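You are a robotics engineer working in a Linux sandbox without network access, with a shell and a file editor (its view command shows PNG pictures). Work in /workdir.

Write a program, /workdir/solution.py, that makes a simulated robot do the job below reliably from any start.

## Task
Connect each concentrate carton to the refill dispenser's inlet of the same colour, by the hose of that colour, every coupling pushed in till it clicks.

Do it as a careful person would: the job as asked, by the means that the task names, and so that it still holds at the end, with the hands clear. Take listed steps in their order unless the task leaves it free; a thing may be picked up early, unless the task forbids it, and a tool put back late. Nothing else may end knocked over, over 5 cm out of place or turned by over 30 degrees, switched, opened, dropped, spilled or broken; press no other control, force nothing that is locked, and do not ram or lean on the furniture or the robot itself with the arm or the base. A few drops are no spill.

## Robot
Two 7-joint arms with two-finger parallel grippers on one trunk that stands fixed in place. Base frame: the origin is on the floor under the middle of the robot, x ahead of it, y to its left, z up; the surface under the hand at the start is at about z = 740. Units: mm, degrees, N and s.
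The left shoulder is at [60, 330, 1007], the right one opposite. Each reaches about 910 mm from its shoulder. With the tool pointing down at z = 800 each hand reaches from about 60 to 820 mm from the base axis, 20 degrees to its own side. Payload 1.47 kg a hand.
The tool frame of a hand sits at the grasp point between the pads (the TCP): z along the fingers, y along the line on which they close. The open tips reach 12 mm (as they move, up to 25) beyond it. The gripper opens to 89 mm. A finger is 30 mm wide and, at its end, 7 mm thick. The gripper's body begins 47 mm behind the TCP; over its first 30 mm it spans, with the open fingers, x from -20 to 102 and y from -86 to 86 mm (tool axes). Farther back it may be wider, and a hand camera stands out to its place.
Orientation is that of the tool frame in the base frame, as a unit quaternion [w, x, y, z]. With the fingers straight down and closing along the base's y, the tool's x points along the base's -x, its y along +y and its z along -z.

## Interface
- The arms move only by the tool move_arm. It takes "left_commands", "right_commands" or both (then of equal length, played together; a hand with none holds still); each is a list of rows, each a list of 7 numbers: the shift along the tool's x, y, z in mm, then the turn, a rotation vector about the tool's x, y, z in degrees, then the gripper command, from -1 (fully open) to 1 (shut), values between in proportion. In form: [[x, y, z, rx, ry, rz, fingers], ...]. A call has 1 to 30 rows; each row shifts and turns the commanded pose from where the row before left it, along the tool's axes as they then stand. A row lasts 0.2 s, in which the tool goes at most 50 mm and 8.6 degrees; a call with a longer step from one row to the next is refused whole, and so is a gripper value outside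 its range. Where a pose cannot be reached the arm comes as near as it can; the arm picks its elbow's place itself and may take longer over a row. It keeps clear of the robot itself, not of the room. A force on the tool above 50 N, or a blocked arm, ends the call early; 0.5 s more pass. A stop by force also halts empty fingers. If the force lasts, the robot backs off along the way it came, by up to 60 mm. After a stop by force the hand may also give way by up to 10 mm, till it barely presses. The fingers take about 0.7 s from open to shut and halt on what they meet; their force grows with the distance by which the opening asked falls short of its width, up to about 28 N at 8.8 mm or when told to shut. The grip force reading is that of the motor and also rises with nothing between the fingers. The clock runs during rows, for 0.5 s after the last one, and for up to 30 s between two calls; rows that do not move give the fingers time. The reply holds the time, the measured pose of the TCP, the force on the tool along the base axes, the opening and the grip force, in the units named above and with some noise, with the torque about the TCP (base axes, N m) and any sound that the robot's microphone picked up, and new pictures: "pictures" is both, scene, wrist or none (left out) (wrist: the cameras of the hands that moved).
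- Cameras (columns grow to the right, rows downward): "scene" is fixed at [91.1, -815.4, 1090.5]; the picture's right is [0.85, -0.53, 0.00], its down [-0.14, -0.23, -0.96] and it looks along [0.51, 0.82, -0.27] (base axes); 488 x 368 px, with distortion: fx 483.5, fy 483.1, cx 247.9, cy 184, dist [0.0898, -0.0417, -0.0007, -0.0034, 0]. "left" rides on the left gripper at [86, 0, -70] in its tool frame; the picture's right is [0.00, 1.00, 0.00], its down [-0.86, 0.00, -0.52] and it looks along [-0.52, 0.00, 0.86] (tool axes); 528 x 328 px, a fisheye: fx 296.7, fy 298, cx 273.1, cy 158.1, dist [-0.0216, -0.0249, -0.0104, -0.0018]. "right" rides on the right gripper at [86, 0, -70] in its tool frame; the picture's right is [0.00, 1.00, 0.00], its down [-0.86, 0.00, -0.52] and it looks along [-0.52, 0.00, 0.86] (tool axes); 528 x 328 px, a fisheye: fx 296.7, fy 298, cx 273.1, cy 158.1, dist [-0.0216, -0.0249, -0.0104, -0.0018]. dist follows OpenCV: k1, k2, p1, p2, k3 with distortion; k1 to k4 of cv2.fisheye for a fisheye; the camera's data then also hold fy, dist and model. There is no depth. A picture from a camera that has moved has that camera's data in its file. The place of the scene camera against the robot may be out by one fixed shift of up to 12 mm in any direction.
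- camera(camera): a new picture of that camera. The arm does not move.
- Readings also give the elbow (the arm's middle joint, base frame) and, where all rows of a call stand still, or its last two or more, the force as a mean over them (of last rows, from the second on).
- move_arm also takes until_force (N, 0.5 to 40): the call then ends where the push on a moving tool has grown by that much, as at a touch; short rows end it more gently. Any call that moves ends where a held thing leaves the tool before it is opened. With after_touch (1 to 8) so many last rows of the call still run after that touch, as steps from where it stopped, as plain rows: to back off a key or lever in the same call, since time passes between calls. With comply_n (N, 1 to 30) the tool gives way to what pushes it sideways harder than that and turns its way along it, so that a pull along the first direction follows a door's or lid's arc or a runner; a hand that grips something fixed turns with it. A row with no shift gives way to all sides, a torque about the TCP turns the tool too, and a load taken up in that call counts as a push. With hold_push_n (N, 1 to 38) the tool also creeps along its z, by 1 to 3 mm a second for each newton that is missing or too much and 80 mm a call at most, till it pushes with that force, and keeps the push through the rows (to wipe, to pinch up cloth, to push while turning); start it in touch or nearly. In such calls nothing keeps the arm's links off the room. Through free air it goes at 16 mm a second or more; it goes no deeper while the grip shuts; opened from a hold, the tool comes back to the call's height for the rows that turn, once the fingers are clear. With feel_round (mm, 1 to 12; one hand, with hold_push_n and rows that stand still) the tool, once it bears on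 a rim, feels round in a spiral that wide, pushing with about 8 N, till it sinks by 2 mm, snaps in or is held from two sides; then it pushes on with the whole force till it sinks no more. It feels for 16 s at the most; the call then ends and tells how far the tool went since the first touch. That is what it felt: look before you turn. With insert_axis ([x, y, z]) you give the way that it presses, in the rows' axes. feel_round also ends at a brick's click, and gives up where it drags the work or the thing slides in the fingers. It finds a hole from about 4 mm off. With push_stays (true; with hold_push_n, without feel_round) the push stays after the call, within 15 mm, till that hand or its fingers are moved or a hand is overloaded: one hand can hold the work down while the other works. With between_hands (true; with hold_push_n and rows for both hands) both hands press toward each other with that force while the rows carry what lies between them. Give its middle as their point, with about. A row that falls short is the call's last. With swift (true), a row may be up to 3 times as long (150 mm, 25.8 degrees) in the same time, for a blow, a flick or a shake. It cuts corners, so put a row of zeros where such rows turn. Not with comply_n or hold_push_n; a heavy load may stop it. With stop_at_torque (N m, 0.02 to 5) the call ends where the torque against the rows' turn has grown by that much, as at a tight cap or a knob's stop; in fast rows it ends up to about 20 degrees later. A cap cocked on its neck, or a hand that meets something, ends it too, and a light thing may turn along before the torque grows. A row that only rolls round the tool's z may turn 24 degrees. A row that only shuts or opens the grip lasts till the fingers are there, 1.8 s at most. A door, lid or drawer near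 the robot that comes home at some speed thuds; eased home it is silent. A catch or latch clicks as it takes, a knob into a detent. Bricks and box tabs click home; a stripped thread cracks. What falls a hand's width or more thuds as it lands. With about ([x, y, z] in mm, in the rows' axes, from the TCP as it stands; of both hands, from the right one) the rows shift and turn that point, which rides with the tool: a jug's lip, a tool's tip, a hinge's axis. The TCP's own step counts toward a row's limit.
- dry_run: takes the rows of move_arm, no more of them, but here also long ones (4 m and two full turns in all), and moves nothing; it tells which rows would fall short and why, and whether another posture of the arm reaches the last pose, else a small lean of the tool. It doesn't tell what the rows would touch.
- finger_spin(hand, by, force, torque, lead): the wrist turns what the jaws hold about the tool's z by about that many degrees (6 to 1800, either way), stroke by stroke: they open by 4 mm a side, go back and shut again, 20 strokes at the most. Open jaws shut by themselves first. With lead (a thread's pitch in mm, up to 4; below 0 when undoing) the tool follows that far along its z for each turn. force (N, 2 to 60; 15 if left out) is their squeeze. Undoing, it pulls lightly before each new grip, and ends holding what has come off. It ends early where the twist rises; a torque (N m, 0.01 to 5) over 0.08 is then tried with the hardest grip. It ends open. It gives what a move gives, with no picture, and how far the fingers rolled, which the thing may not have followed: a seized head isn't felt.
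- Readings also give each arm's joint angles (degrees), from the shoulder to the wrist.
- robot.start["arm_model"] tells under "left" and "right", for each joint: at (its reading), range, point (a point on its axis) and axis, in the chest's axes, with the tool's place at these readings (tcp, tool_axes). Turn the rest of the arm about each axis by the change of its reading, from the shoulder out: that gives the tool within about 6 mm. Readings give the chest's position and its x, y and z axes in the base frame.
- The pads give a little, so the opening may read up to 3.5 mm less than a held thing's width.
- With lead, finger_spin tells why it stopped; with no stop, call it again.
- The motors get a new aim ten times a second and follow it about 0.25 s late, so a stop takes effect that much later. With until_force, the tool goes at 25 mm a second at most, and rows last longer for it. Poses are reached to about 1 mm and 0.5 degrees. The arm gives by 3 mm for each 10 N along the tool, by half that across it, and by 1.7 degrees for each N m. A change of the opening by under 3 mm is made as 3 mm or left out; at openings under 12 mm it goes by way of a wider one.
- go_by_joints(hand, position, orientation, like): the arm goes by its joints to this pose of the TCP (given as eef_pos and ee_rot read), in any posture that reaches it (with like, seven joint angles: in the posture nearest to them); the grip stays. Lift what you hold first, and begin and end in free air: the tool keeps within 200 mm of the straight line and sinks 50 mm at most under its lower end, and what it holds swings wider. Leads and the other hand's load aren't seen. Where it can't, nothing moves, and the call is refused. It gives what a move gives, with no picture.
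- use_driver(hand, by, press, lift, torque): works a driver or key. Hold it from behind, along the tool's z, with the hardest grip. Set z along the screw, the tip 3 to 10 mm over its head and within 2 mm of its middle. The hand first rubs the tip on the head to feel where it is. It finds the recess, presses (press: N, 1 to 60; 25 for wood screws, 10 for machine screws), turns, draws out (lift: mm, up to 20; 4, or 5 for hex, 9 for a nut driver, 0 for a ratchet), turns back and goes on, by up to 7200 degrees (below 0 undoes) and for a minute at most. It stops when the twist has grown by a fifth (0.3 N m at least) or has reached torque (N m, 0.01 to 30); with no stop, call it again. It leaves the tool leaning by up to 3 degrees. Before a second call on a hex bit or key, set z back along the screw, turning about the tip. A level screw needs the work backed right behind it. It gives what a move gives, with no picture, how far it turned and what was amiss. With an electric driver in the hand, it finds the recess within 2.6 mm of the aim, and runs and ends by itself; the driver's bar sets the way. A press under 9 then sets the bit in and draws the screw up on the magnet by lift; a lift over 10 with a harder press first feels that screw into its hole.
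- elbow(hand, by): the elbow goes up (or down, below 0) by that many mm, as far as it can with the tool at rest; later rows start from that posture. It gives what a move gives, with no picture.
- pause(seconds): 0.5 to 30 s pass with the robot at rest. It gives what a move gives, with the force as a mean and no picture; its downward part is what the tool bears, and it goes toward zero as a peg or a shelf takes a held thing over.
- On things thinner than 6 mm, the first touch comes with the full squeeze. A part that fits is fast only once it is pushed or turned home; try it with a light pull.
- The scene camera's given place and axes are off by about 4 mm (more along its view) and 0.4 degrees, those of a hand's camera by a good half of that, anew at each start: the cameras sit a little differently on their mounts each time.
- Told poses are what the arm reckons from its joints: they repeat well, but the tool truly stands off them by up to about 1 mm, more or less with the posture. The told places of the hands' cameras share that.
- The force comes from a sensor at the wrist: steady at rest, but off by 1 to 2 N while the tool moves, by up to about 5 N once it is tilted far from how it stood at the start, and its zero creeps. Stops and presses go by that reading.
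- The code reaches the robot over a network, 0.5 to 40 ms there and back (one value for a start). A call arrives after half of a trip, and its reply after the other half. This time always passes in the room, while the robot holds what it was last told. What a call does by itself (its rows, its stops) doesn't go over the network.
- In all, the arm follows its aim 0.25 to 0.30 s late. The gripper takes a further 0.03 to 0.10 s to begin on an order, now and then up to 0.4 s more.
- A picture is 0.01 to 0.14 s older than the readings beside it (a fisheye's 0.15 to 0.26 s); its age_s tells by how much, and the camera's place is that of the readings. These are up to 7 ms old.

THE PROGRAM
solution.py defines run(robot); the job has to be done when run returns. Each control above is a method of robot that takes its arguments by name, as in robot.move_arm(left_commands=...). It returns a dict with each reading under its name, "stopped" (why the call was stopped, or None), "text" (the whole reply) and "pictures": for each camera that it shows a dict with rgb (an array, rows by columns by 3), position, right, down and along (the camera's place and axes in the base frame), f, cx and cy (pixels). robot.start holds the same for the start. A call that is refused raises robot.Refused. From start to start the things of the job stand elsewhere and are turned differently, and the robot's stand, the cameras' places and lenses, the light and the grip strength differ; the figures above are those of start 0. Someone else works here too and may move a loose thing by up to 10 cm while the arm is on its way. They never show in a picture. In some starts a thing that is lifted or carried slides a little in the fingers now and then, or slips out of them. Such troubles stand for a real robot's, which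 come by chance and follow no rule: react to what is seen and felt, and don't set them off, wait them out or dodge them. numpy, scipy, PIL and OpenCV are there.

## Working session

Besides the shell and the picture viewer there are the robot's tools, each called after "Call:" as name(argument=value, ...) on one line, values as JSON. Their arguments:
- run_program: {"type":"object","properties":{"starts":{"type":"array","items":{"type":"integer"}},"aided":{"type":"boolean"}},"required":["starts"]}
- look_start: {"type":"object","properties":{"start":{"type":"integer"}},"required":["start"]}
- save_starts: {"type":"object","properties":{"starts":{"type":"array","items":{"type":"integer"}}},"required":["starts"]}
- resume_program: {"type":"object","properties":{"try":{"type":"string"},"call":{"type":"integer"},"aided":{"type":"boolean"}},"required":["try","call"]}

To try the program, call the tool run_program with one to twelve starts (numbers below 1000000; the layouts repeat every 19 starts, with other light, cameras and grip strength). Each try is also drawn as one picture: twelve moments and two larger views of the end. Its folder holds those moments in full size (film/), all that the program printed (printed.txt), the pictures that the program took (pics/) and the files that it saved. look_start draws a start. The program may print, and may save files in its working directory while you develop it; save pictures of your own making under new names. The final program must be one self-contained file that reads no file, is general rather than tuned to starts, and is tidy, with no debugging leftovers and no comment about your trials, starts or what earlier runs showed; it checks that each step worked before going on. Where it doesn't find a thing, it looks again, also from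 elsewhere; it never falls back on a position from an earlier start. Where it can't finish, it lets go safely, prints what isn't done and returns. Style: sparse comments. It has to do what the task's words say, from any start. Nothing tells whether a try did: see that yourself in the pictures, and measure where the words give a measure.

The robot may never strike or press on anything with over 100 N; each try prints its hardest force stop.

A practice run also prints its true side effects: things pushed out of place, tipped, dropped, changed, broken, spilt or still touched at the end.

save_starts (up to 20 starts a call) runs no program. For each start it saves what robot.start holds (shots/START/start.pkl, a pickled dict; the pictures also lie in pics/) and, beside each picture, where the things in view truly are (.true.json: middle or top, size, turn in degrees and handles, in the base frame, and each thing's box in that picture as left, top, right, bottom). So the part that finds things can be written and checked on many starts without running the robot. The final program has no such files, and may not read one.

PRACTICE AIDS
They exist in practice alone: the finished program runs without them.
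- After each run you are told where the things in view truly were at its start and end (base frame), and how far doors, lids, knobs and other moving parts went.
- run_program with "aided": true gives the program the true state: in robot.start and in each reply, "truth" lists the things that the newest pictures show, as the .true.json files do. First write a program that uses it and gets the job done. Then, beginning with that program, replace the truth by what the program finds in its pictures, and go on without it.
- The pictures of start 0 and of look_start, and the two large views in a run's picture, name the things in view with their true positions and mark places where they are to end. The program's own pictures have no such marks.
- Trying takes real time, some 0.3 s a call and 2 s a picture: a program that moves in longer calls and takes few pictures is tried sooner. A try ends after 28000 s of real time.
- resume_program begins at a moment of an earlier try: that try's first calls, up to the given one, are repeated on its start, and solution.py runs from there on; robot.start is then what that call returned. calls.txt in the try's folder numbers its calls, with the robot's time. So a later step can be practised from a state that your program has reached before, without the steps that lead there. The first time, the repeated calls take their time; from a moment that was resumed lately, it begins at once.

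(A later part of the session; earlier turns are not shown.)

```bash
cd /workdir && cat src/f_job.py
```

```text
TABLE_HEIGHT, CARRY_HEIGHT, MOST_PUSH, MOST_ROUNDS = 740.0, 68.0, 42.0, 40


@dataclass
class Hold:
    """A coupling's middle and axes in the frame of the tool that holds it."""
    centre: np.ndarray
    frame: np.ndarray

    def pose(self, centre, yaw):
        """The tool's pose that sets the coupling level at this place."""
        tool = axes(yaw) @ self.frame.T
        return centre - tool @ self.centre, tool


USUAL_HOLD = Hold(-GRIP_OFFSET @ tool_axes(0, GRIP_TILT), tool_axes(0, GRIP_TILT).T)


@dataclass
class Record:
    """What has happened to one end of a hose."""
    place: np.ndarray = None
    parkings: int = 0
    misses: int = 0
    snags: tuple = ()
    pinches: tuple = ()
    grip: tuple = None


class Job:
    def __init__(self, robot):
        self.rig = Rig(robot)
        self.scene = Scene(TABLE_HEIGHT)
        self.grips = [(arm, posture) for posture in (ELBOW_OUT, ELBOW_IN) for arm in self.rig.arms]
        self.records = [Record() for _ in range(2 * len(COLOURS))]
        self.plan = None

    def find_row(self):
        """Calibrates the hand cameras and finds the sockets."""
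        views, table = [], self.scene.table
        for arm in self.rig.arms:
            arm.withdraw()
        for stands in (((410, 270, 215, 26), (410, 90, 215, 26), (350, 170, 250, -8)),
                       ((430, 380, 170, 30), (430, 170, 170, 30), (420, 20, 190, 30))):
            for arm in self.rig.arms:
                own = [arm.look_from(np.array([x, y * arm.side, table + z]), tool_axes(0, tilt)) for x, y, z, tilt in stands]
                if len(views) < 2 * len(stands):
                    arm.mount, arm.richness = calibrate_mount(own), measure_richness(own)
                    for view in own:
                        view.set_mount(arm.mount)
                        view.set_richness(arm.richness)
                views += own
                arm.withdraw()
            self.scene.sockets = find_sockets(views, table, (440, -560), (840, 560))
            note("sockets", [(s.colour[:2], s.centre[:2].round().tolist(), round(float(s.score), 2)) for s in self.scene.sockets])  # dev
            if len(self.scene.sockets) == len(self.records):
                break
        return bool(self.scene.sockets)

    def survey(self, aside=0.0):
        scene, views = self.scene, []
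        for back, shift, tilt in ((210, -100, -14), (100, -85, -8), (100, 85, -8), (210, 100, -14)):
            middle = np.array([scene.face - back, np.mean(scene.row_span) + shift, scene.table + 250])
            views += self.rig.look_from({arm: (middle + [0, (170 + aside) * arm.side, 0], tool_axes(0, tilt))
                                         for arm in self.rig.arms})
        self.rig.withdraw()
        scene.update(views)
        note("survey", len(LOG), " ".join("%s(%d,%d,%d)%d/%.1f/%d" % (e.colour[:2], scene.face - e.centre[0], e.centre[1], e.centre[2] - 749, e.yaw, e.score, len(e.leg)) for e in scene.ends if not e.socket))  # dev
        keep(scene)  # dev

    def number_ends(self):
        """Ends and sockets by the planner's numbers, None where not seen; an end keeps its number between rounds."""
        ends, sockets = [], []
        for number, colour in enumerate(COLOURS):
            pair = sorted((end for end in self.scene.ends if end.colour == colour), key=lambda end: -end.centre[1])
            pair, seats = (pair + [None] * 2)[:2], (self.scene.sockets_of(colour) + [None] * 2)[:2]
            records = self.records[2 * number:2 * number + 2]
            pair = min(pair, pair[::-1], key=lambda order: sum(
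                np.linalg.norm(end.centre - record.place) for end, record in zip(order, records)
                if end and record.place is not None))
            if any(end and end.socket and end.socket is not seat for end, seat in zip(pair, seats)):
                seats.reverse()
            for end, record in zip(pair, records):
                record.place = end.centre if end else record.place
            ends, sockets = ends + pair, sockets + seats
        return ends, sockets

    def grip_set(self, pose):
        return sum(1 << k for k, (arm, posture) in enumerate(self.grips) if arm.strain(posture, pose) < 1)

    def lay_out(self, ends, sockets, spots):
        scene, count = self.scene, len(ends)

        def flat(points):
            return scene.face - points[..., 0] + 1j * points[..., 1]

        legs = np.array([flat(resample(end.leg, LEG_POINTS)) if end else np.full(LEG_POINTS, 900.0 + 0j) for end in ends])
        places = np.array([flat((ends[k] or ends[k ^ 1]).centre) if ends[k] or ends[k ^ 1] else 900.0 for k in range(count)])
        over = np.zeros((count, count), bool)
        for a, b in zip(*np.triu_indices(count, 1)):
            if ends[a] and ends[b] and a // 2 != b // 2:
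                over[a, b], over[b, a] = lies_over(scene.views, ends[a], ends[b])
        plugged = np.array([bool(end and end.socket) for end in ends])
        movable = np.array([bool(ends[k] and sockets[k] and sockets[k ^ 1]) for k in range(count)]) & ~plugged
        socket_ys = np.array([socket.centre[1] if socket else 0.0 for socket in sockets])
        goals, tolls = np.r_[socket_ys, spots[:, 1]], np.zeros((count, count + len(spots)))
        for toll, record in zip(tolls, self.records):
            toll[count:] = 0.8 * record.parkings ** 2
            for y in record.snags:
                toll += 2.0 * (np.abs(goals - y) < 30)
        return Layout(
            places, legs, over, plugged, movable, socket_ys, spots[:, 1],
            grips=np.array([self.grip_set(grip_pose(end, scene.table)) if end else 0 for end in ends]),
            socket_grips=np.array([self.grip_set(grip_pose(seated(s), scene.table)) if s else 0 for s in sockets]),
            park_grips=np.array([self.grip_set(USUAL_HOLD.pose(spot, 0.0)) for spot in spots]), tolls=tolls,
            hindrances=np.array([min(scene.entry(end).cost, 6.0) * 0.6 + 1.5 * record.misses if free else 0.0
                                 for end, record, free in zip(ends, self.records, movable)]))

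    def ready_arm(self, way, record):
        """An arm, in a posture in which it can go this way, and after a miss rather another; or None."""
        strains = [max(arm.strain(posture, pose) for pose in way) + 0.03 * (posture is ELBOW_IN) for arm, posture in self.grips]
        for k in np.argsort(np.add(strains, [0.2 * (record.misses > 0 and grip is record.grip) for grip in self.grips])):
            arm, posture = self.grips[k]
            if strains[k] < 1.12:
                arm.withdraw(posture)
                if arm.reaches(way):
                    record.grip = self.grips[k]
                    return arm
                note("   cannot reach", arm.name, posture[0], "%.2f" % strains[k])  # dev
                arm.withdraw()
        return None

    def take_step(self):
        """Plans the remaining moves and makes the first; false if there is none."""
        scene = self.scene
        if self.straighten_row():
            return True
        ends, sockets = self.number_ends()
        low, high = scene.row_span
        spots = np.array([[scene.face - PARK_DEPTH, y, scene.table + BODY_SIDE / 2]
                          for y in np.linspace(low - 60, high + 90, 50)])
        layout = self.lay_out(ends, sockets, spots)
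        for end, record, movable in zip(ends, self.records, layout.movable):
            if movable and len(record.pinches) < 2 and np.isinf(scene.entry(end).cost) and self.tug(end, record):
                return True
        for _ in range(6 if layout.movable.any() else 0):
            self.plan = best_plan(layout, self.plan)
            number, spot, seat = (part[0, 0] for part in schedule(layout, self.plan[None])[:3])
            note("plan", describe(layout, self.plan))  # dev
            end, record, socket = ends[number], self.records[number], sockets[seat] if spot < 0 else None
            if scene.entry(end).cost > 5.0 - 2.0 * (record.misses % 4) and self.tug(end, record):
                return True
            goal = seated(socket).centre if socket else spots[spot]
            grip, final = grip_pose(end, scene.table), USUAL_HOLD.pose(goal, 0.0)
            arm = self.ready_arm([(final[0] + [-50, 0, 100], final[1]), (grip[0] + UP * 90, grip[1]), grip,
                                  (final[0] + [-35, 0, 40], final[1]), final], record)
            if arm:
                note("--", len(LOG), arm.name, end.colour, end.centre, round(end.yaw), "plug" if socket else "park", goal)  # dev
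                self.move_end(arm, end, record, socket, goal)
                self.plan[number, 0] = 2.0
                arm.withdraw()
                return True
            layout.tolls[number] += 20.0 * (np.abs(np.r_[layout.sockets, layout.park_ys] - goal[1]) < (35 if spot >= 0 else 1))
            layout.hindrances[number] += 1.0
        return False

    def move_end(self, arm, end, record, socket, goal):
        hold = self.pick_up(arm, end) if socket is None or self.ready_socket(arm, socket) else None
        if hold is None:
            note("FAILED pick")  # dev
            record.misses += 1
        else:
            record.misses = 0
            start = arm.position + arm.tool @ hold.centre
            if socket:
                goal = socket.centre - (NOSE_TIP + 25.0) * socket.inward
            if not self.carry(arm, hold, start, goal, socket.yaw if socket else 0.0, min(3.0 + 1.0 * len(record.snags), 7.0)):
                note("FAILED carry")  # dev
                record.snags += (goal[1],)
                if arm.width > 15:
                    here = arm.position + arm.tool @ hold.centre
                    self.set_down(arm, hold, here + (start - here) * min(1.0, 60.0 / (np.linalg.norm(start - here) + 1)))
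            elif socket is None:
                record.parkings += 1
                self.set_down(arm, hold, goal)
            elif not self.plug_in(arm, hold, socket) and arm.width > 15:
                note("FAILED plug")  # dev
                record.snags += (socket.centre[1],)
                self.set_down(arm, hold, socket.centre - PARK_DEPTH * socket.inward)
            record.place = arm.position + arm.tool @ hold.centre
        arm.let_go()

    def measure_socket(self, arm, socket):
        position, tool = USUAL_HOLD.pose(socket.centre - NOSE_TIP * socket.inward, socket.yaw)
        frame = axes(socket.yaw)
        arm.move((position + frame @ [-50, 0, 130], tool))
        views = [arm.look_from(position + frame @ offset, tool) for offset in ([-12, 45, 85], [-60, 0, 56], [-12, -45, 85])]
        seen = fit_socket(views, socket, self.scene.table)
        note("   socket", socket.colour, socket.centre, seen and (seen.centre, round(seen.yaw, 1), round(float(seen.score), 2)))  # dev
        if seen:
            socket.centre, socket.yaw = seen.centre, seen.yaw if abs(seen.yaw) > 2.5 else 0.0
        return seen is not None

    def seek_socket(self, arm, socket):
        """Looks from farther back for a socket that is not where it was."""
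        scene = self.scene
        stand = np.array([scene.face - 230, socket.centre[1], scene.table + 190])
        views = [arm.look_from(stand + offset, tool_axes(0, 15)) for offset in ([0, 90, 0], [-20, 0, -30], [0, -90, 0])]
        corners = socket.centre[:2] - 130, socket.centre[:2] + [40, 130]
        found = [seen for yaw in range(-45, 46, 15) for seen in find_sockets(views, scene.table, *corners, yaw)
                 if seen.colour == socket.colour and all(np.linalg.norm(seen.centre - other.centre) > 25
                                                         for other in scene.sockets if other is not socket)]
        if found:
            best = max(found, key=lambda seen: seen.score)
            socket.centre, socket.yaw = best.centre, best.yaw
        return bool(found)

    def back_up_carton(self, arm, socket):
        """Slides a carton that stands forward back to its rail, so that it can take the push."""
        position, tool = USUAL_HOLD.pose(socket.centre - 28.0 * socket.inward + UP * 19, socket.yaw)
        arm.opening = 0.0
        arm.hover((np.r_[position[:2], max(arm.position[2], position[2] + 75)], tool), (position + UP * 75, tool))
        if arm.feel_to((position, tool)):
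            goal = np.r_[self.scene.face - 14.0, position[1:]]
            socket.backed = not arm.move((goal, tool_axes(socket.yaw / 2, GRIP_TILT)), step=2.5, until_force=14)
            socket.centre[0] = min(max(arm.position[0] + 19.0, socket.centre[0]), self.scene.face)
            arm.shift([-12.0, 0, 0])
        arm.let_go()

    def straighten_row(self):
        """Slides back a carton that stands in the hand's way to its neighbours; false if there is none."""
        for socket in self.scene.sockets:
            if socket.centre[0] < self.scene.face - 20 and socket.shoves < 3:
                socket.shoves += 1
                pose = USUAL_HOLD.pose(socket.centre, socket.yaw)
                arm = self.ready_arm([(pose[0] + [-50, 0, 130], pose[1]), pose], Record())
                if arm:
                    note("-- shove", len(LOG), socket.colour, socket.centre)  # dev
                    if socket.filled:
                        self.back_up_carton(arm, socket)
                    else:
                        self.ready_socket(arm, socket)
                    arm.withdraw()
                    return True
        return False

    def ready_socket(self, arm, socket):
        for attempt in range(3):
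            if not (self.measure_socket(arm, socket) or self.seek_socket(arm, socket) and self.measure_socket(arm, socket)):
                return False
            if attempt == 2 or socket.centre[0] > self.scene.face - (14.0 if socket.backed else 5.0):
                return True
            self.back_up_carton(arm, socket)

    def measure_coupling(self, arm, end):
        table = self.scene.table
        position, tool = grip_pose(end, table)
        arm.move((np.r_[arm.position[:2], max(arm.position[2], table + 160)], None), (position + UP * 135, tool))
        height = 70 if position[0] < self.scene.row_front(position[1]) - 110 else 100
        views = [arm.look_from(position + axes(end.yaw) @ offset, tool)
                 for offset in ([15, 0, 135], [-5, 45, height + 10], [-5, -45, height + 10], [-20, 0, height])]
        seen = match_coupling(views, end.colour, end.centre, table, end.yaw + np.arange(-20, 21, 10))
        note("   coupling", seen.centre, "ypr", np.array([seen.yaw, seen.pitch, seen.roll]), "%.2f" % seen.score)  # dev
        rise = seen.centre[2] - table - BODY_SIDE / 2
        if rise < 2.0 and abs(seen.pitch) < 7:
            sight = np.mean([view.origin for view in views], axis=0) - seen.centre
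            seen.centre = seen.centre - sight * rise / sight[2]
        return seen if seen.score > 0.33 else None

    def pick_up(self, arm, end):
        """Grips a coupling by its body; returns the hold, or None."""
        seen = self.measure_coupling(arm, end)
        entry = self.scene.entry(end, seen) if seen else Entry(np.inf)
        note("   entry", "%.1f" % entry.cost, entry.landing, entry.seat, entry.lift)  # dev
        if not np.isfinite(entry.cost):
            return None
        position, tool = grip_pose(seen, self.scene.table, entry.seat, entry.lift)
        landing = position + (entry.landing - entry.seat) * heading(seen.yaw)
        above = landing - 75.0 * tool_axes(seen.yaw, GRIP_TILT)[:, 2]
        arm.opening = APPROACH_OPENING + 7.0 * abs(np.sin(np.radians(2 * seen.roll)))
        arm.hover((np.r_[above[:2], arm.position[2]], tool))
        if not arm.land((landing, tool), (position, tool)):
            rise = arm.position[2] - position[2] + 1.5
            if rise > 9 or not arm.land((arm.position + UP * 1.5, tool), (position + UP * rise, tool)):
                return None
        else:
            arm.settle(position, tool, 0.8)
        arm.grip(0.0)
        if arm.width > 20.5 and arm.position[2] < position[2] + 3:
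            arm.grip(APPROACH_OPENING + 2)
            arm.shift(UP * 6.0, still=1)
            arm.grip(0.0)
        if not 16.0 < arm.width < 20.5:
            note("   width", arm.width)  # dev
            return None
        return Hold((seen.centre - arm.position) @ arm.tool * [1, 0, 1], USUAL_HOLD.frame)

    def carry(self, arm, hold, start, goal, yaw, most_pull):
        """Lifts the coupling over the other hoses to above a place; false if it snags or is lost."""
        scene = self.scene
        height, front = scene.table + CARRY_HEIGHT, scene.row_front(start[1], goal[1]) - 52.0
        back = [min(front - start[0], 0.0), 0.0, 0.0]
        way = [(arm.position + UP * 8 + back, arm.tool), (arm.position + back + UP * (height - start[2]), arm.tool),
               hold.pose(np.array([min(goal[0], front), goal[1], height]), yaw), hold.pose(np.r_[goal[:2], height], yaw)]
        carried = arm.draw(way, most_pull)
        note("   carried", arm.load)  # dev
        return carried and arm.width > 15

    def set_down(self, arm, hold, place):
        """Lays the held coupling on the table, turned as it is."""
        scene = self.scene
        ahead = arm.tool @ hold.frame[:, 0]
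        place = np.array([min(place[0], scene.row_front(place[1]) - 75.0), place[1], scene.table + BODY_SIDE / 2 + 0.5])
        position, tool = hold.pose(place, np.degrees(np.arctan2(ahead[1], ahead[0])))
        arm.feel_to((np.r_[position[:2], arm.position[2]], tool), limit=10.0)
        arm.land((position, tool), limit=4.0)

    def press_home(self, arm, socket, at_face, inside=False):
        """Pushes the held coupling on till it clicks or goes no farther; returns how deep its nose is."""
        inward, rest, touch = socket.inward, arm.force, None
        most = 0  # dev
        for _ in range(36):
            force = arm.force - rest
            push, depth = -force @ inward, (arm.position - at_face) @ inward
            if touch is None and push > 3:
                touch = depth
            inside = inside or touch is not None and (depth > 4.0 or depth - touch > 2.5)
            if self.rig.clicked or push > MOST_PUSH or depth > 19 or (push > 13 and not inside):
                note("   heard snap" if self.rig.clicked else "   no click:", "push %.0f touch %.1f depth %.1f" % (most, touch or 0, depth), force)  # dev
                break
            most = push  # dev
            give = 0.24 * (force + push * inward) * inside
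            arm.shift((2.5 if touch is None else 1.8 if push < 25 else 1.1) * inward + give, still=2)
        for _ in range(4):
            force = arm.force - rest
            if np.linalg.norm(force) > 4:
                arm.shift(force * 0.15, still=2)
        return (arm.position - at_face) @ inward

    def line_up(self, arm, hold, socket, gap, aside=0.0):
        """Brings the held nose to a gap before the socket; returns where the tool is at no gap, or None."""
        at_face, tool = hold.pose(socket.centre + axes(socket.yaw) @ [-NOSE_TIP, aside, 0.0], socket.yaw)
        before = at_face - gap * socket.inward
        if np.linalg.norm(arm.position - before) > 1.0:
            if not arm.feel_to((np.r_[before[:2] - 3.0 * socket.inward[:2], arm.position[2]], tool), (before, tool), limit=8.0):
                arm.shift(-6.0 * socket.inward)
                return None
            arm.play([], still=2)
            arm.settle(before, tool)
        return at_face if arm.width > 15 else None

    def check_hold(self, arm, hold, socket):
        """The hold as the camera sees it; as that can't tell back from down, a slipped nose is also touched on the disc."""
        held = Coupling(socket.colour, arm.position + arm.tool @ hold.centre, socket.yaw)
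        rise, pitch = slip_in_hand(arm.look(), held)
        note("   in hand", hold.centre - USUAL_HOLD.centre, rise, pitch)  # dev
        if abs(rise) < 2.0 and abs(pitch) < 10 or arm.width < 15:
            return hold
        slipped = Hold(hold.centre + rise * hold.frame[:, 2], hold.frame @ axes(0, pitch - 2.5 if abs(pitch) >= 10 else 0))
        at_disc = self.line_up(arm, slipped, socket, 8.0, aside=9.5)
        if at_disc is not None:
            if not arm.move((at_disc + 16.0 * socket.inward, None), step=1.2, until_force=3.0):
                back = (arm.position - at_disc) @ socket.inward - 1.0
                note("   probe back %.1f" % back, arm.load)  # dev
                slipped.centre += hold.frame @ [-back, 0.0, 0.55 * back] * (abs(back) > 1.5)
            arm.shift(-8.0 * socket.inward, step=10.0)
        return slipped

    def plug_in(self, arm, hold, socket):
        """Brings the held coupling into its socket; true if it is left there."""
        inward, self.rig.clicked = socket.inward, False
        self.line_up(arm, hold, socket, 7.0)
        checked = self.check_hold(arm, hold, socket)
        for hold, search in ((checked, 0), (checked, 4), (hold, 7)):
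            at_face = self.line_up(arm, hold, socket, 7.0)
            if at_face is None:
                continue
            if search:
                arm.shift(5.0 * inward)
                arm.play([], still=5, hold_push_n=8, feel_round=search, insert_axis=(arm.tool.T @ inward).tolist())
                note("   felt", arm.position - at_face, self.rig.state.get("heard"))  # dev
                arm.shift(-1.0 * inward, still=3)
            depth = self.press_home(arm, socket, at_face)
            if self.rig.clicked or depth > 7:
                socket.filled = self.finish_seating(arm, socket)
                socket.clicked = self.rig.clicked
                return socket.filled
            arm.feel_to((arm.position - (depth + 7.0) * inward, None), limit=20.0)
        return False

    def finish_seating(self, arm, socket):
        """Grips a half-seated coupling anew, in line with the hole, and pushes again; false if it has fallen out."""
        at_face, tool = USUAL_HOLD.pose(socket.centre - NOSE_TIP * socket.inward, socket.yaw)
        for depth in (5.0, 3.0, 4.0):
            if not self.rig.clicked:
                arm.grip(APPROACH_OPENING)
                arm.settle(at_face + depth * socket.inward, tool, 0.8)
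                arm.grip(0.0)
                note("   regrip", arm.width)  # dev
                if arm.width < 15:
                    return False
                self.press_home(arm, socket, at_face, inside=True)
        return True

    def tug(self, end, record):
        """Pinches the hose behind a coupling that can't be gripped, and draws it out into the open."""
        pinch = self.scene.pinch(end, record.pinches)
        if pinch is None:
            return False
        position, tool, pull = pinch
        arm = self.ready_arm([(position + UP * 130, tool), (position, tool), (position + pull, tool)], record)
        record.pinches, record.misses = record.pinches + (position,), 0
        if arm is None:
            return False
        note("-- tug", len(LOG), arm.name, end.colour, end.centre, position, pull)  # dev
        arm.opening = PINCH_OPENING
        arm.hover((position + UP * 130, tool), (position + UP * 70, tool))
        arm.land((position, tool))
        arm.grip(0.0)
        note("   pinch", arm.width)  # dev
        if 2.5 < arm.width < 8.5:
            start = arm.position + UP * 2.0
            if arm.draw([(start + 0.25 * pull + UP * 12, tool), (start + pull + UP * 12, tool)], 2.0):
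                arm.land((start + pull + UP * 4, tool), limit=3.0)
            else:
                note("   tug held", arm.load)  # dev
                arm.feel_to((arm.position + 0.4 * (start - arm.position), tool))
        arm.let_go()
        arm.withdraw()
        return True

    def work(self):
        if not self.find_row():
            return
        idle = 0
        for _ in range(MOST_ROUNDS):
            self.survey(60.0 * idle)
            if all(socket.filled for socket in self.scene.sockets) or idle > 2:
                break
            idle = 0 if self.take_step() else idle + 1

    def report(self):
        for colour in COLOURS:
            missing = 2 - sum(socket.clicked for socket in self.scene.sockets_of(colour))
            if missing:
                print(f"Not done: {missing} of the {colour} hose's two couplings not clicked in.")


def run(robot):
    job = Job(robot)
    job.work()
    job.report()
```

```bash
cd /workdir && cat src/e_scene.py && cat src/a_core.py
```

```text
@dataclass
class Entry:
    """How the fingers get round a coupling: where along its line they land and shut, and how far above the table."""
    cost: float
    landing: float = 0.0
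    seat: float = 0.0
    lift: float = 0.0


class Scene:
    """What is known of the sockets and hoses, and where the fingers have room."""

    def __init__(self, table):
        self.table = table
        self.sockets, self.ends, self.views = [], [], []

    @property
    def face(self):
        return float(np.percentile([socket.centre[0] for socket in self.sockets], 65))

    @property
    def row_span(self):
        places = [socket.centre[1] for socket in self.sockets]
        return min(places), max(places)

    def sockets_of(self, colour):
        return sorted((socket for socket in self.sockets if socket.colour == colour), key=lambda s: -s.centre[1])

    def is_free(self, place):
        return all(np.linalg.norm(place - seated(socket).centre) > 22 for socket in self.sockets)

    def update(self, views):
        """Checks the filled sockets, and finds and follows the hoses."""
        self.views, self.ends = views, []
        low, high = self.row_span
        area = (self.face - 380, low - 190), (self.face - 10, high + 230)
        for colour in COLOURS:
            known = [self.check_seat(socket) for socket in self.sockets_of(colour) if socket.filled]
            self.ends += find_ends(views, colour, self.table, area, [end for end in known if end], self.is_free)

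    def check_seat(self, socket):
        end = seated(socket)
        near = nearest_views(self.views, end.centre)
        if near and coupling_scores(near, end, np.zeros((1, 3)))[0] < 0.25:
            hole = socket_scores(near, socket.centre + np.mgrid[-2:3:2, -2:3:2, -2:3:2].reshape(3, -1).T, socket.yaw)
            note("   seat doubtful", socket.colour, socket.centre, coupling_scores(near, end, np.zeros((1, 3)))[0], hole[socket.colour].max())  # dev
            if hole[socket.colour].max() > 0.7:
                socket.filled = socket.clicked = False
                return None
            self.follow_seat(socket)
        return seated(socket)

    def follow_seat(self, socket):
        """Finds a filled socket again that has been moved, by the coupling that stands out of it."""
        centre, found = seated(socket).centre, []
        for place in thick_places(self.views, socket.colour, self.table, centre[:2] - 120, centre[:2] + [30, 120])[:4]:
            near = nearest_views(self.views, place)
            if near and place[2] > self.table + 20:
                found.append(match_coupling(near, socket.colour, np.r_[place[:2], centre[2]], self.table, range(-60, 61, 15)))
        for seen in sorted(found, key=lambda seen: np.linalg.norm(seen.centre - centre)):
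            own = all(np.linalg.norm(seen.centre - seated(other).centre) > 22 for other in self.sockets if other is not socket)
            if own and seen.score > 0.5 and abs(seen.centre[2] - centre[2]) < 7 and abs(seen.pitch) < 12:
                note("   seat moved", socket.colour, socket.centre, seen.centre, seen.yaw)  # dev
                socket.centre[:2], socket.yaw = seen.at(BODY_HALF - 1)[:2], seen.yaw
                return

    def row_front(self, *ys):
        """The least x of the row, cartons that stand forward included, between these places."""
        fronts = [socket.centre[0] - 40 * abs(socket.inward[1]) for socket in self.sockets
                  if min(ys) - 90 < socket.centre[1] < max(ys) + 90]
        return min(fronts + [self.face])

    def clears_row(self, pose):
        points = pose[0] + HAND_POINTS @ pose[1].T
        low = points[points[:, 2] < self.table + ROW_HEIGHT + 4]
        for socket in self.sockets:
            local = (low - socket.centre) @ axes(socket.yaw)
            if ((np.abs(local[:, 1]) < 50) & (local[:, 0] > -3)).any():
                return False
            if socket.filled and ((local > [-37, -11, -45]) & (local < [0, 11, 12])).all(axis=1).any():
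                return False
        return True

    def beads(self, end):
        """Beads along all hoses: middles, radii, and which belong to this end."""
        points, radii, own = [], [], []
        for other in self.ends:
            line = resample(other.leg, 4 * len(other.leg) - 3)
            along = 20.0 - 2.5 * np.arange(len(line))
            points.append(line)
            radii.append(np.select([np.abs(along) < BODY_HALF - 3, along > -22], [BODY_SIDE / 2, 5.0], HOSE_RADIUS))
            own.append(np.full(len(line), other is end))
        return np.vstack(points), np.concatenate(radii), np.concatenate(own)

    def entry(self, end, pose=None):
        """The freest way for the fingers to a coupling, with no other hose between them."""
        pose = pose or end
        points, radii, own = self.beads(end)
        kept = ~own | (np.linalg.norm(points - end.centre, axis=1) > 24)
        radii, own = radii[kept], own[kept]
        x, y, z = ((points[kept] - [*pose.centre[:2], self.table]) @ axes(pose.yaw)).T
        x, top = x + z * np.tan(np.radians(GRIP_TILT)), z + radii

        def within(back, front, inner, outer):
            depth = np.minimum(np.minimum(x - back, front - x), np.minimum(np.abs(y) - inner, outer - np.abs(y)))
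            return np.clip((depth + radii + 1.0) / 4.0, 0, 1) * radii / 12.0

        gap, options = APPROACH_OPENING / 2, [Entry(np.inf)]
        for lift in (0.0, 5.0):
            floor = max(lift, pose.centre[2] - self.table - BODY_SIDE / 2)
            met = np.clip((top - floor - 1.5) / 3.0, 0, 1)
            shoulder = np.where(top > floor + 10, 14.0, FINGER_THICK)
            clear = [at for at in np.arange(-70.0, 51.0, 5.0) if self.clears_row(grip_pose(pose, self.table, at, lift))]
            for seat in {0.0, -5.0}.intersection(clear):
                for along in clear:
                    landing = within(along - 21, along + 9, gap, gap + FINGER_THICK) @ met
                    trapped = within(along - 21, along + 9, -gap, gap - 2) @ (met * ~own)
                    swept = within(min(along, seat) - 21, max(along, seat) + 9, gap - 3, gap + shoulder) @ met
                    cost = 1.2 * landing + 3.0 * trapped + 0.4 * swept + 0.015 * abs(along) + 0.1 * (lift - seat)
                    options.append(Entry(cost, along, seat, lift))
        return min(options, key=lambda option: option.cost)

    def pinch(self, end, tried):
        """Where to pinch a coupling's hose clear of all others, and how to pull it from there; or None."""
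        points, radii, own = self.beads(end)
        points, radii = points[~own], radii[~own]
        raised = points[:, 2] + radii > self.table + 13.0
        options = []
        for k in range(6, len(end.leg) - 1):
            run, place = end.leg[k - 1] - end.leg[k + 1], end.leg[k]
            yaw = (np.degrees(np.arctan2(run[1], run[0])) + 90.0) % 180.0 - 90.0
            pose = np.r_[place[:2], max(place[2] - 5.0, self.table + 1.0) + FINGER_REACH + 0.5], tool_axes(yaw)
            if not self.clears_row(pose):
                continue
            local = np.abs((points - place) @ axes(yaw))[:, :2] - radii[:, None]
            cost = 0.2 * (local < [18, 19]).all(axis=1).sum() + 0.8 * (local < [17, 9]).all(axis=1).sum()
            cost += 0.12 * k + abs(yaw) / 90 + sum(2.0 * (np.linalg.norm(pose[0] - old) < 15) for old in tried)
            away = unit((place - end.centre) * [1, 1, 0])
            for turn in range(-45, 46, 15):
                pull = 65.0 * axes(turn) @ away
                if pull[0] < -25 and place[0] + pull[0] > self.face - 300:
                    path = place[:2] + np.outer([0.4, 0.7, 1.0], pull[:2])
                    brushed = (np.linalg.norm(points[raised, None, :2] - path, axis=2).min(axis=1) < 22).sum()
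                    room = np.linalg.norm((points - end.centre - pull)[:, :2], axis=1).min()
                    options.append((cost + 0.1 * brushed + max(45.0 - room, 0.0) / 15.0 + abs(turn) / 90, *pose, pull))
        note("   pinch cost %.1f" % min([o[0] for o in options] + [99]))  # dev
        return min(options, key=lambda option: option[0])[1:] if options else None
"""Connects each concentrate carton to the dispenser's inlet of its colour, by the hose of that colour."""
from dataclasses import dataclass

import cv2
import numpy as np
from scipy import ndimage
from scipy.optimize import least_squares
from scipy.spatial.transform import Rotation

# Direction in the plane of log(R/G) and log(B/G): hue, its spread (degrees), and the usual strength.
COLOURS = {
    "pink": (27, 13, 0.85),
    "purple": (55, 13, 1.00),
    "blue": (142, 30, 0.80),
    "green": (233, 24, 1.20),
    "yellow": (275, 14, 1.45),
}
UP = np.array([0.0, 0.0, 1.0])

# A coupling, along its axis from the middle of its square body (mm).
BODY_HALF, BODY_SIDE, BODY_ROUNDING, NOSE_TIP, HOSE_RADIUS = 13.0, 18.0, 2.0, 27.0, 3.0
HOSE_LENGTH = 520.0  # between the middles of its couplings
DISC_RADIUS, HOLE_RADIUS, SOCKET_HEIGHT = 14.5, 4.6, 40.0

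FINGER_REACH, FINGER_HALF, FINGER_THICK, FULL_OPENING = 25.0, 15.0, 7.0, 89.0
# Outline of a wide-open finger in the tool frame, as the hand's camera sees it: ends of four edges.
FINGER_EDGES = np.array([
    [[14.5, 52.3, -2.0], [14.5, 52.3, 9.0]],
    [[14.5, 51.3, 11.2], [14.5, 48.2, 11.2]],
    [[8.5, 45.2, 11.2], [-9.5, 45.2, 11.2]],
    [[-15.5, 45.6, 5.0], [-15.5, 45.6, -15.0]],
])


def heading(yaw):
    return np.array([np.cos(np.radians(yaw)), np.sin(np.radians(yaw)), 0.0])


def unit(vectors):
    return vectors / (np.linalg.norm(vectors, axis=-1, keepdims=True) + 1e-12)


def wrap(angle):
    return (angle + 180.0) % 360.0 - 180.0


def axes(yaw, pitch=0.0, roll=0.0):
    """Columns: ahead, left, up. A positive pitch raises the front."""
    return Rotation.from_euler("xyz", [roll, -pitch, yaw], degrees=True).as_matrix()


def tool_axes(yaw=0.0, tilt=0.0):
    """Fingers down and the camera behind them; a positive tilt sets the tips ahead of the wrist."""
    return axes(yaw, tilt) * [-1.0, 1.0, -1.0]


def sample(image, uv):
    flat = np.clip(uv, -1e4, 1e4).astype("f4").reshape(-1, 2)
    padded = np.resize(flat, (-(-len(flat) // 256), 256, 2))
    values = cv2.remap(image, padded, None, cv2.INTER_LINEAR, borderMode=cv2.BORDER_REPLICATE)
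    return values.reshape(-1, *image.shape[2:])[:len(flat)].reshape(np.shape(uv)[:-1] + image.shape[2:])


class View:
    """A hand camera's picture with its pose and a soft mask for each hose colour."""

    def __init__(self, picture, tcp, tool, width, mount, richness):
        self.picture, self.tcp, self.tool = picture, tcp, tool
        self.rgb = np.asarray(picture["rgb"], np.float32)
        self.focal = np.array([picture["f"], picture["fy"]], float)
        self.centre = np.array([picture["cx"], picture["cy"]], float)
        self.dist = np.array(picture["dist"], float)
        u, _, vt = np.linalg.svd(np.array([picture["right"], picture["down"], picture["along"]], float))
        self.told = u @ vt
        self.set_mount(mount)
        self.light = np.log(self.rgb.mean(axis=2) + 6.0)
        self.clear = self._clear(width)
        self.chroma = self._chroma()
        self.set_richness(richness)

    def set_mount(self, mount):
        self.origin = np.asarray(self.picture["position"], float) + mount[:3] @ self.told
        self.axes = Rotation.from_rotvec(mount[3:], degrees=True).as_matrix() @ self.told

    def _chroma(self):
        """Log colour ratios against the light's own cast."""
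        smooth = cv2.GaussianBlur(self.rgb, (0, 0), 0.6)
        level = cv2.GaussianBlur(self.rgb.max(axis=2), (0, 0), 2.0)
        dim = np.clip((40.0 - level) / 25.0, 0, 1)[..., None]
        smooth = smooth * (1 - dim) + cv2.GaussianBlur(self.rgb, (0, 0), 1.3) * dim
        logs = np.log(smooth + 2.5)
        chroma = logs[..., [0, 2]] - logs[..., [1]]
        grey = (smooth.min(axis=2) > 18) & (smooth.max(axis=2) < 245) & (np.linalg.norm(chroma, axis=2) < 0.35)
        if grey.sum() > 500:
            chroma -= np.median(chroma[grey], axis=0)
        coarse = np.where(np.linalg.norm(chroma, axis=2, keepdims=True) < 0.25, chroma, 0.0)[::4, ::4]
        cast = [cv2.medianBlur(np.uint8(128.5 + 400 * coarse[..., k]), 25) for k in (0, 1)]
        return chroma - (cv2.resize(np.dstack(cast), chroma.shape[1::-1]) - np.float32(128)) / 400

    def set_richness(self, richness):
        hue = np.degrees(np.arctan2(self.chroma[..., 1], self.chroma[..., 0]))
        # Glare adds white, so a bright pixel needs less colour to count.
        darkest = cv2.GaussianBlur(self.rgb.min(axis=2), (0, 0), 0.8)
        glare = np.clip(2.6 * darkest / np.percentile(darkest, 80), 1.0, 2.8)
        strength = np.linalg.norm(self.chroma, axis=2) * glare
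        self.tints = {}
        for (name, (middle, spread, usual)), rich in zip(COLOURS.items(), richness):
            likeness = np.clip((spread - np.abs(wrap(hue - middle))) / 5.0 + 0.5, 0, 1)
            self.tints[name] = (likeness * strength / (usual * rich)).astype("f4")
        self.masks = {name: np.clip((tint - 0.3) / 0.4, 0, 1) for name, tint in self.tints.items()}
        self.coloured = np.max(list(self.masks.values()), axis=0)

    def _clear(self, width):
        """One where the picture shows the room, zero on the fingers and at the rim."""
        rows, cols = np.indices(self.light.shape)
        clear = (np.hypot(cols - self.centre[0], rows - self.centre[1]) < 0.93 * self.focal[0]).astype("f4")
        clear[[0, -1]] = clear[:, [0, -1]] = 0
        reach = FINGER_REACH - 12.0 * (width / FULL_OPENING) ** 3
        for side in (-1, 1):
            for low, high in (((-17, 0, -30), (17, 10, reach + 1)), ((-20, 2, -47), (22, 40, reach - 30))):
                box = np.stack(np.meshgrid(*np.linspace(low, high, 3).T), axis=-1).reshape(-1, 3)
                corners = self.tcp + ((box + [0, width / 2, 0]) * [1, side, 1]) @ self.tool.T
                cv2.fillConvexPoly(clear, cv2.convexHull(np.round(self.project(corners)).astype(np.int32)), 0.0)
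        return clear

    def _bend(self, angle):
        a = angle * angle
        return 1 + a * (self.dist[0] + a * (self.dist[1] + a * (self.dist[2] + a * self.dist[3])))

    def project(self, points):
        q = (np.asarray(points, float) - self.origin) @ self.axes.T
        radius = np.hypot(q[..., 0], q[..., 1]) + 1e-9
        angle = np.arctan2(radius, q[..., 2])
        bent = angle * self._bend(np.minimum(angle, 1.15))
        return q[..., :2] * (bent / radius)[..., None] * self.focal + self.centre

    def scale(self, point):
        """Pixels for each millimetre at a point."""
        return self.focal[0] / np.linalg.norm(point - self.origin)

    def ray(self, uv):
        d = (np.asarray(uv, float) - self.centre) / self.focal
        bent = np.linalg.norm(d, axis=-1) + 1e-9
        angle = bent
        for _ in range(8):
            angle = bent / self._bend(np.minimum(angle, 1.15))
        return np.concatenate([d * (np.sin(angle) / bent)[..., None], np.cos(angle)[..., None]], axis=-1) @ self.axes

    def at_height(self, uv, z):
        ray = self.ray(uv)
        return self.origin + ray * ((z - self.origin[2]) / np.minimum(ray[..., 2], -1e-3))[..., None]


def find_edges(image, uv, normals, reach):
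    """How far along each normal the image rises most steeply, and by how much per pixel."""
    steps = np.arange(-reach - 1, reach + 1.01, 0.25)
    profile = sample(image, uv[:, None] + steps[:, None] * normals[:, None])
    slope = ndimage.gaussian_filter1d(profile, 2.5, axis=1, order=1, mode="nearest") * 4
    peak = slope[:, 4:-4].argmax(axis=1) + 4
    rows = np.arange(len(uv))
    before, top, after = slope[rows, peak - 1], slope[rows, peak], slope[rows, peak + 1]
    fine = np.clip(0.5 * (before - after) / np.minimum(before - 2 * top + after, -1e-9), -1, 1)
    return steps[peak] + 0.25 * fine, top


def measure_richness(views):
    """How strongly this camera shows each hose colour."""
    levels = []
    for name in COLOURS:
        tints = np.concatenate([view.tints[name][view.masks[name] > 0] for view in views])
        levels.append(np.percentile(tints, 75) if len(tints) > 400 else 1.0)
    return np.clip(np.array(levels) / np.median(levels), 0.8, 1.1) * np.clip(np.median(levels), 0.5, 1.3)


def calibrate_mount(views):
    """The camera's true seat on the hand, from the wide-open fingers in its pictures."""
    view = views[0]
    along = np.linspace(0, 1, 8)[:, None, None]
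    half = (FINGER_EDGES[:, 0] * (1 - along) + FINGER_EDGES[:, 1] * along).reshape(-1, 3)
    ahead = np.tile(FINGER_EDGES[:, 1] - FINGER_EDGES[:, 0], (8, 1))
    outline = np.vstack([half, half * [1, -1, 1]])
    tangent = np.vstack([ahead, ahead * [1, -1, 1]])
    in_camera = np.mean([(v.tcp + outline @ v.tool.T - v.picture["position"]) @ v.told.T for v in views], axis=0)
    points = view.picture["position"] + in_camera @ view.told

    def pixels(mount):
        view.set_mount(mount)
        return view.project(points)

    uv = pixels(np.zeros(6))
    run = view.project(points + 0.05 * tangent @ view.tool.T) - uv
    normals = np.stack([run[:, 1], -run[:, 0]], axis=1) / np.linalg.norm(run, axis=1, keepdims=True)
    normals[:len(half)] *= -1
    image = np.mean([v.rgb.mean(axis=2) for v in views], axis=0)
    light = cv2.GaussianBlur(np.log(image + 10), (0, 0), 0.8)
    rates = np.stack([pixels(step) - uv for step in np.eye(6)[:3]])
    grid = np.mgrid[-6:6.1:0.4, -6:6.1:0.4, -6:6.1:1.0].reshape(3, -1).T
    spots = uv + np.tensordot(grid, rates, 1)
    rise = sample(light, spots + 1.5 * normals) - sample(light, spots - 1.5 * normals)
    fit = np.r_[grid[np.minimum(rise, 0.5).mean(axis=1).argmax()], np.zeros(4)]
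    for reach in (3.0, 2.0):
        uv = pixels(fit[:6])
        shift, slope = find_edges(image, uv, normals, reach)
        weight = np.clip(slope / 8.0, 0, 1)

        def errors(x):
            miss = ((pixels(x[:6]) - uv) * normals).sum(axis=1) + x[6] - shift
            return np.r_[miss * weight, x[3:6] * 4.0, x[6]]

        fit = least_squares(errors, fit, loss="soft_l1", f_scale=0.3).x
    return fit[:6]
```

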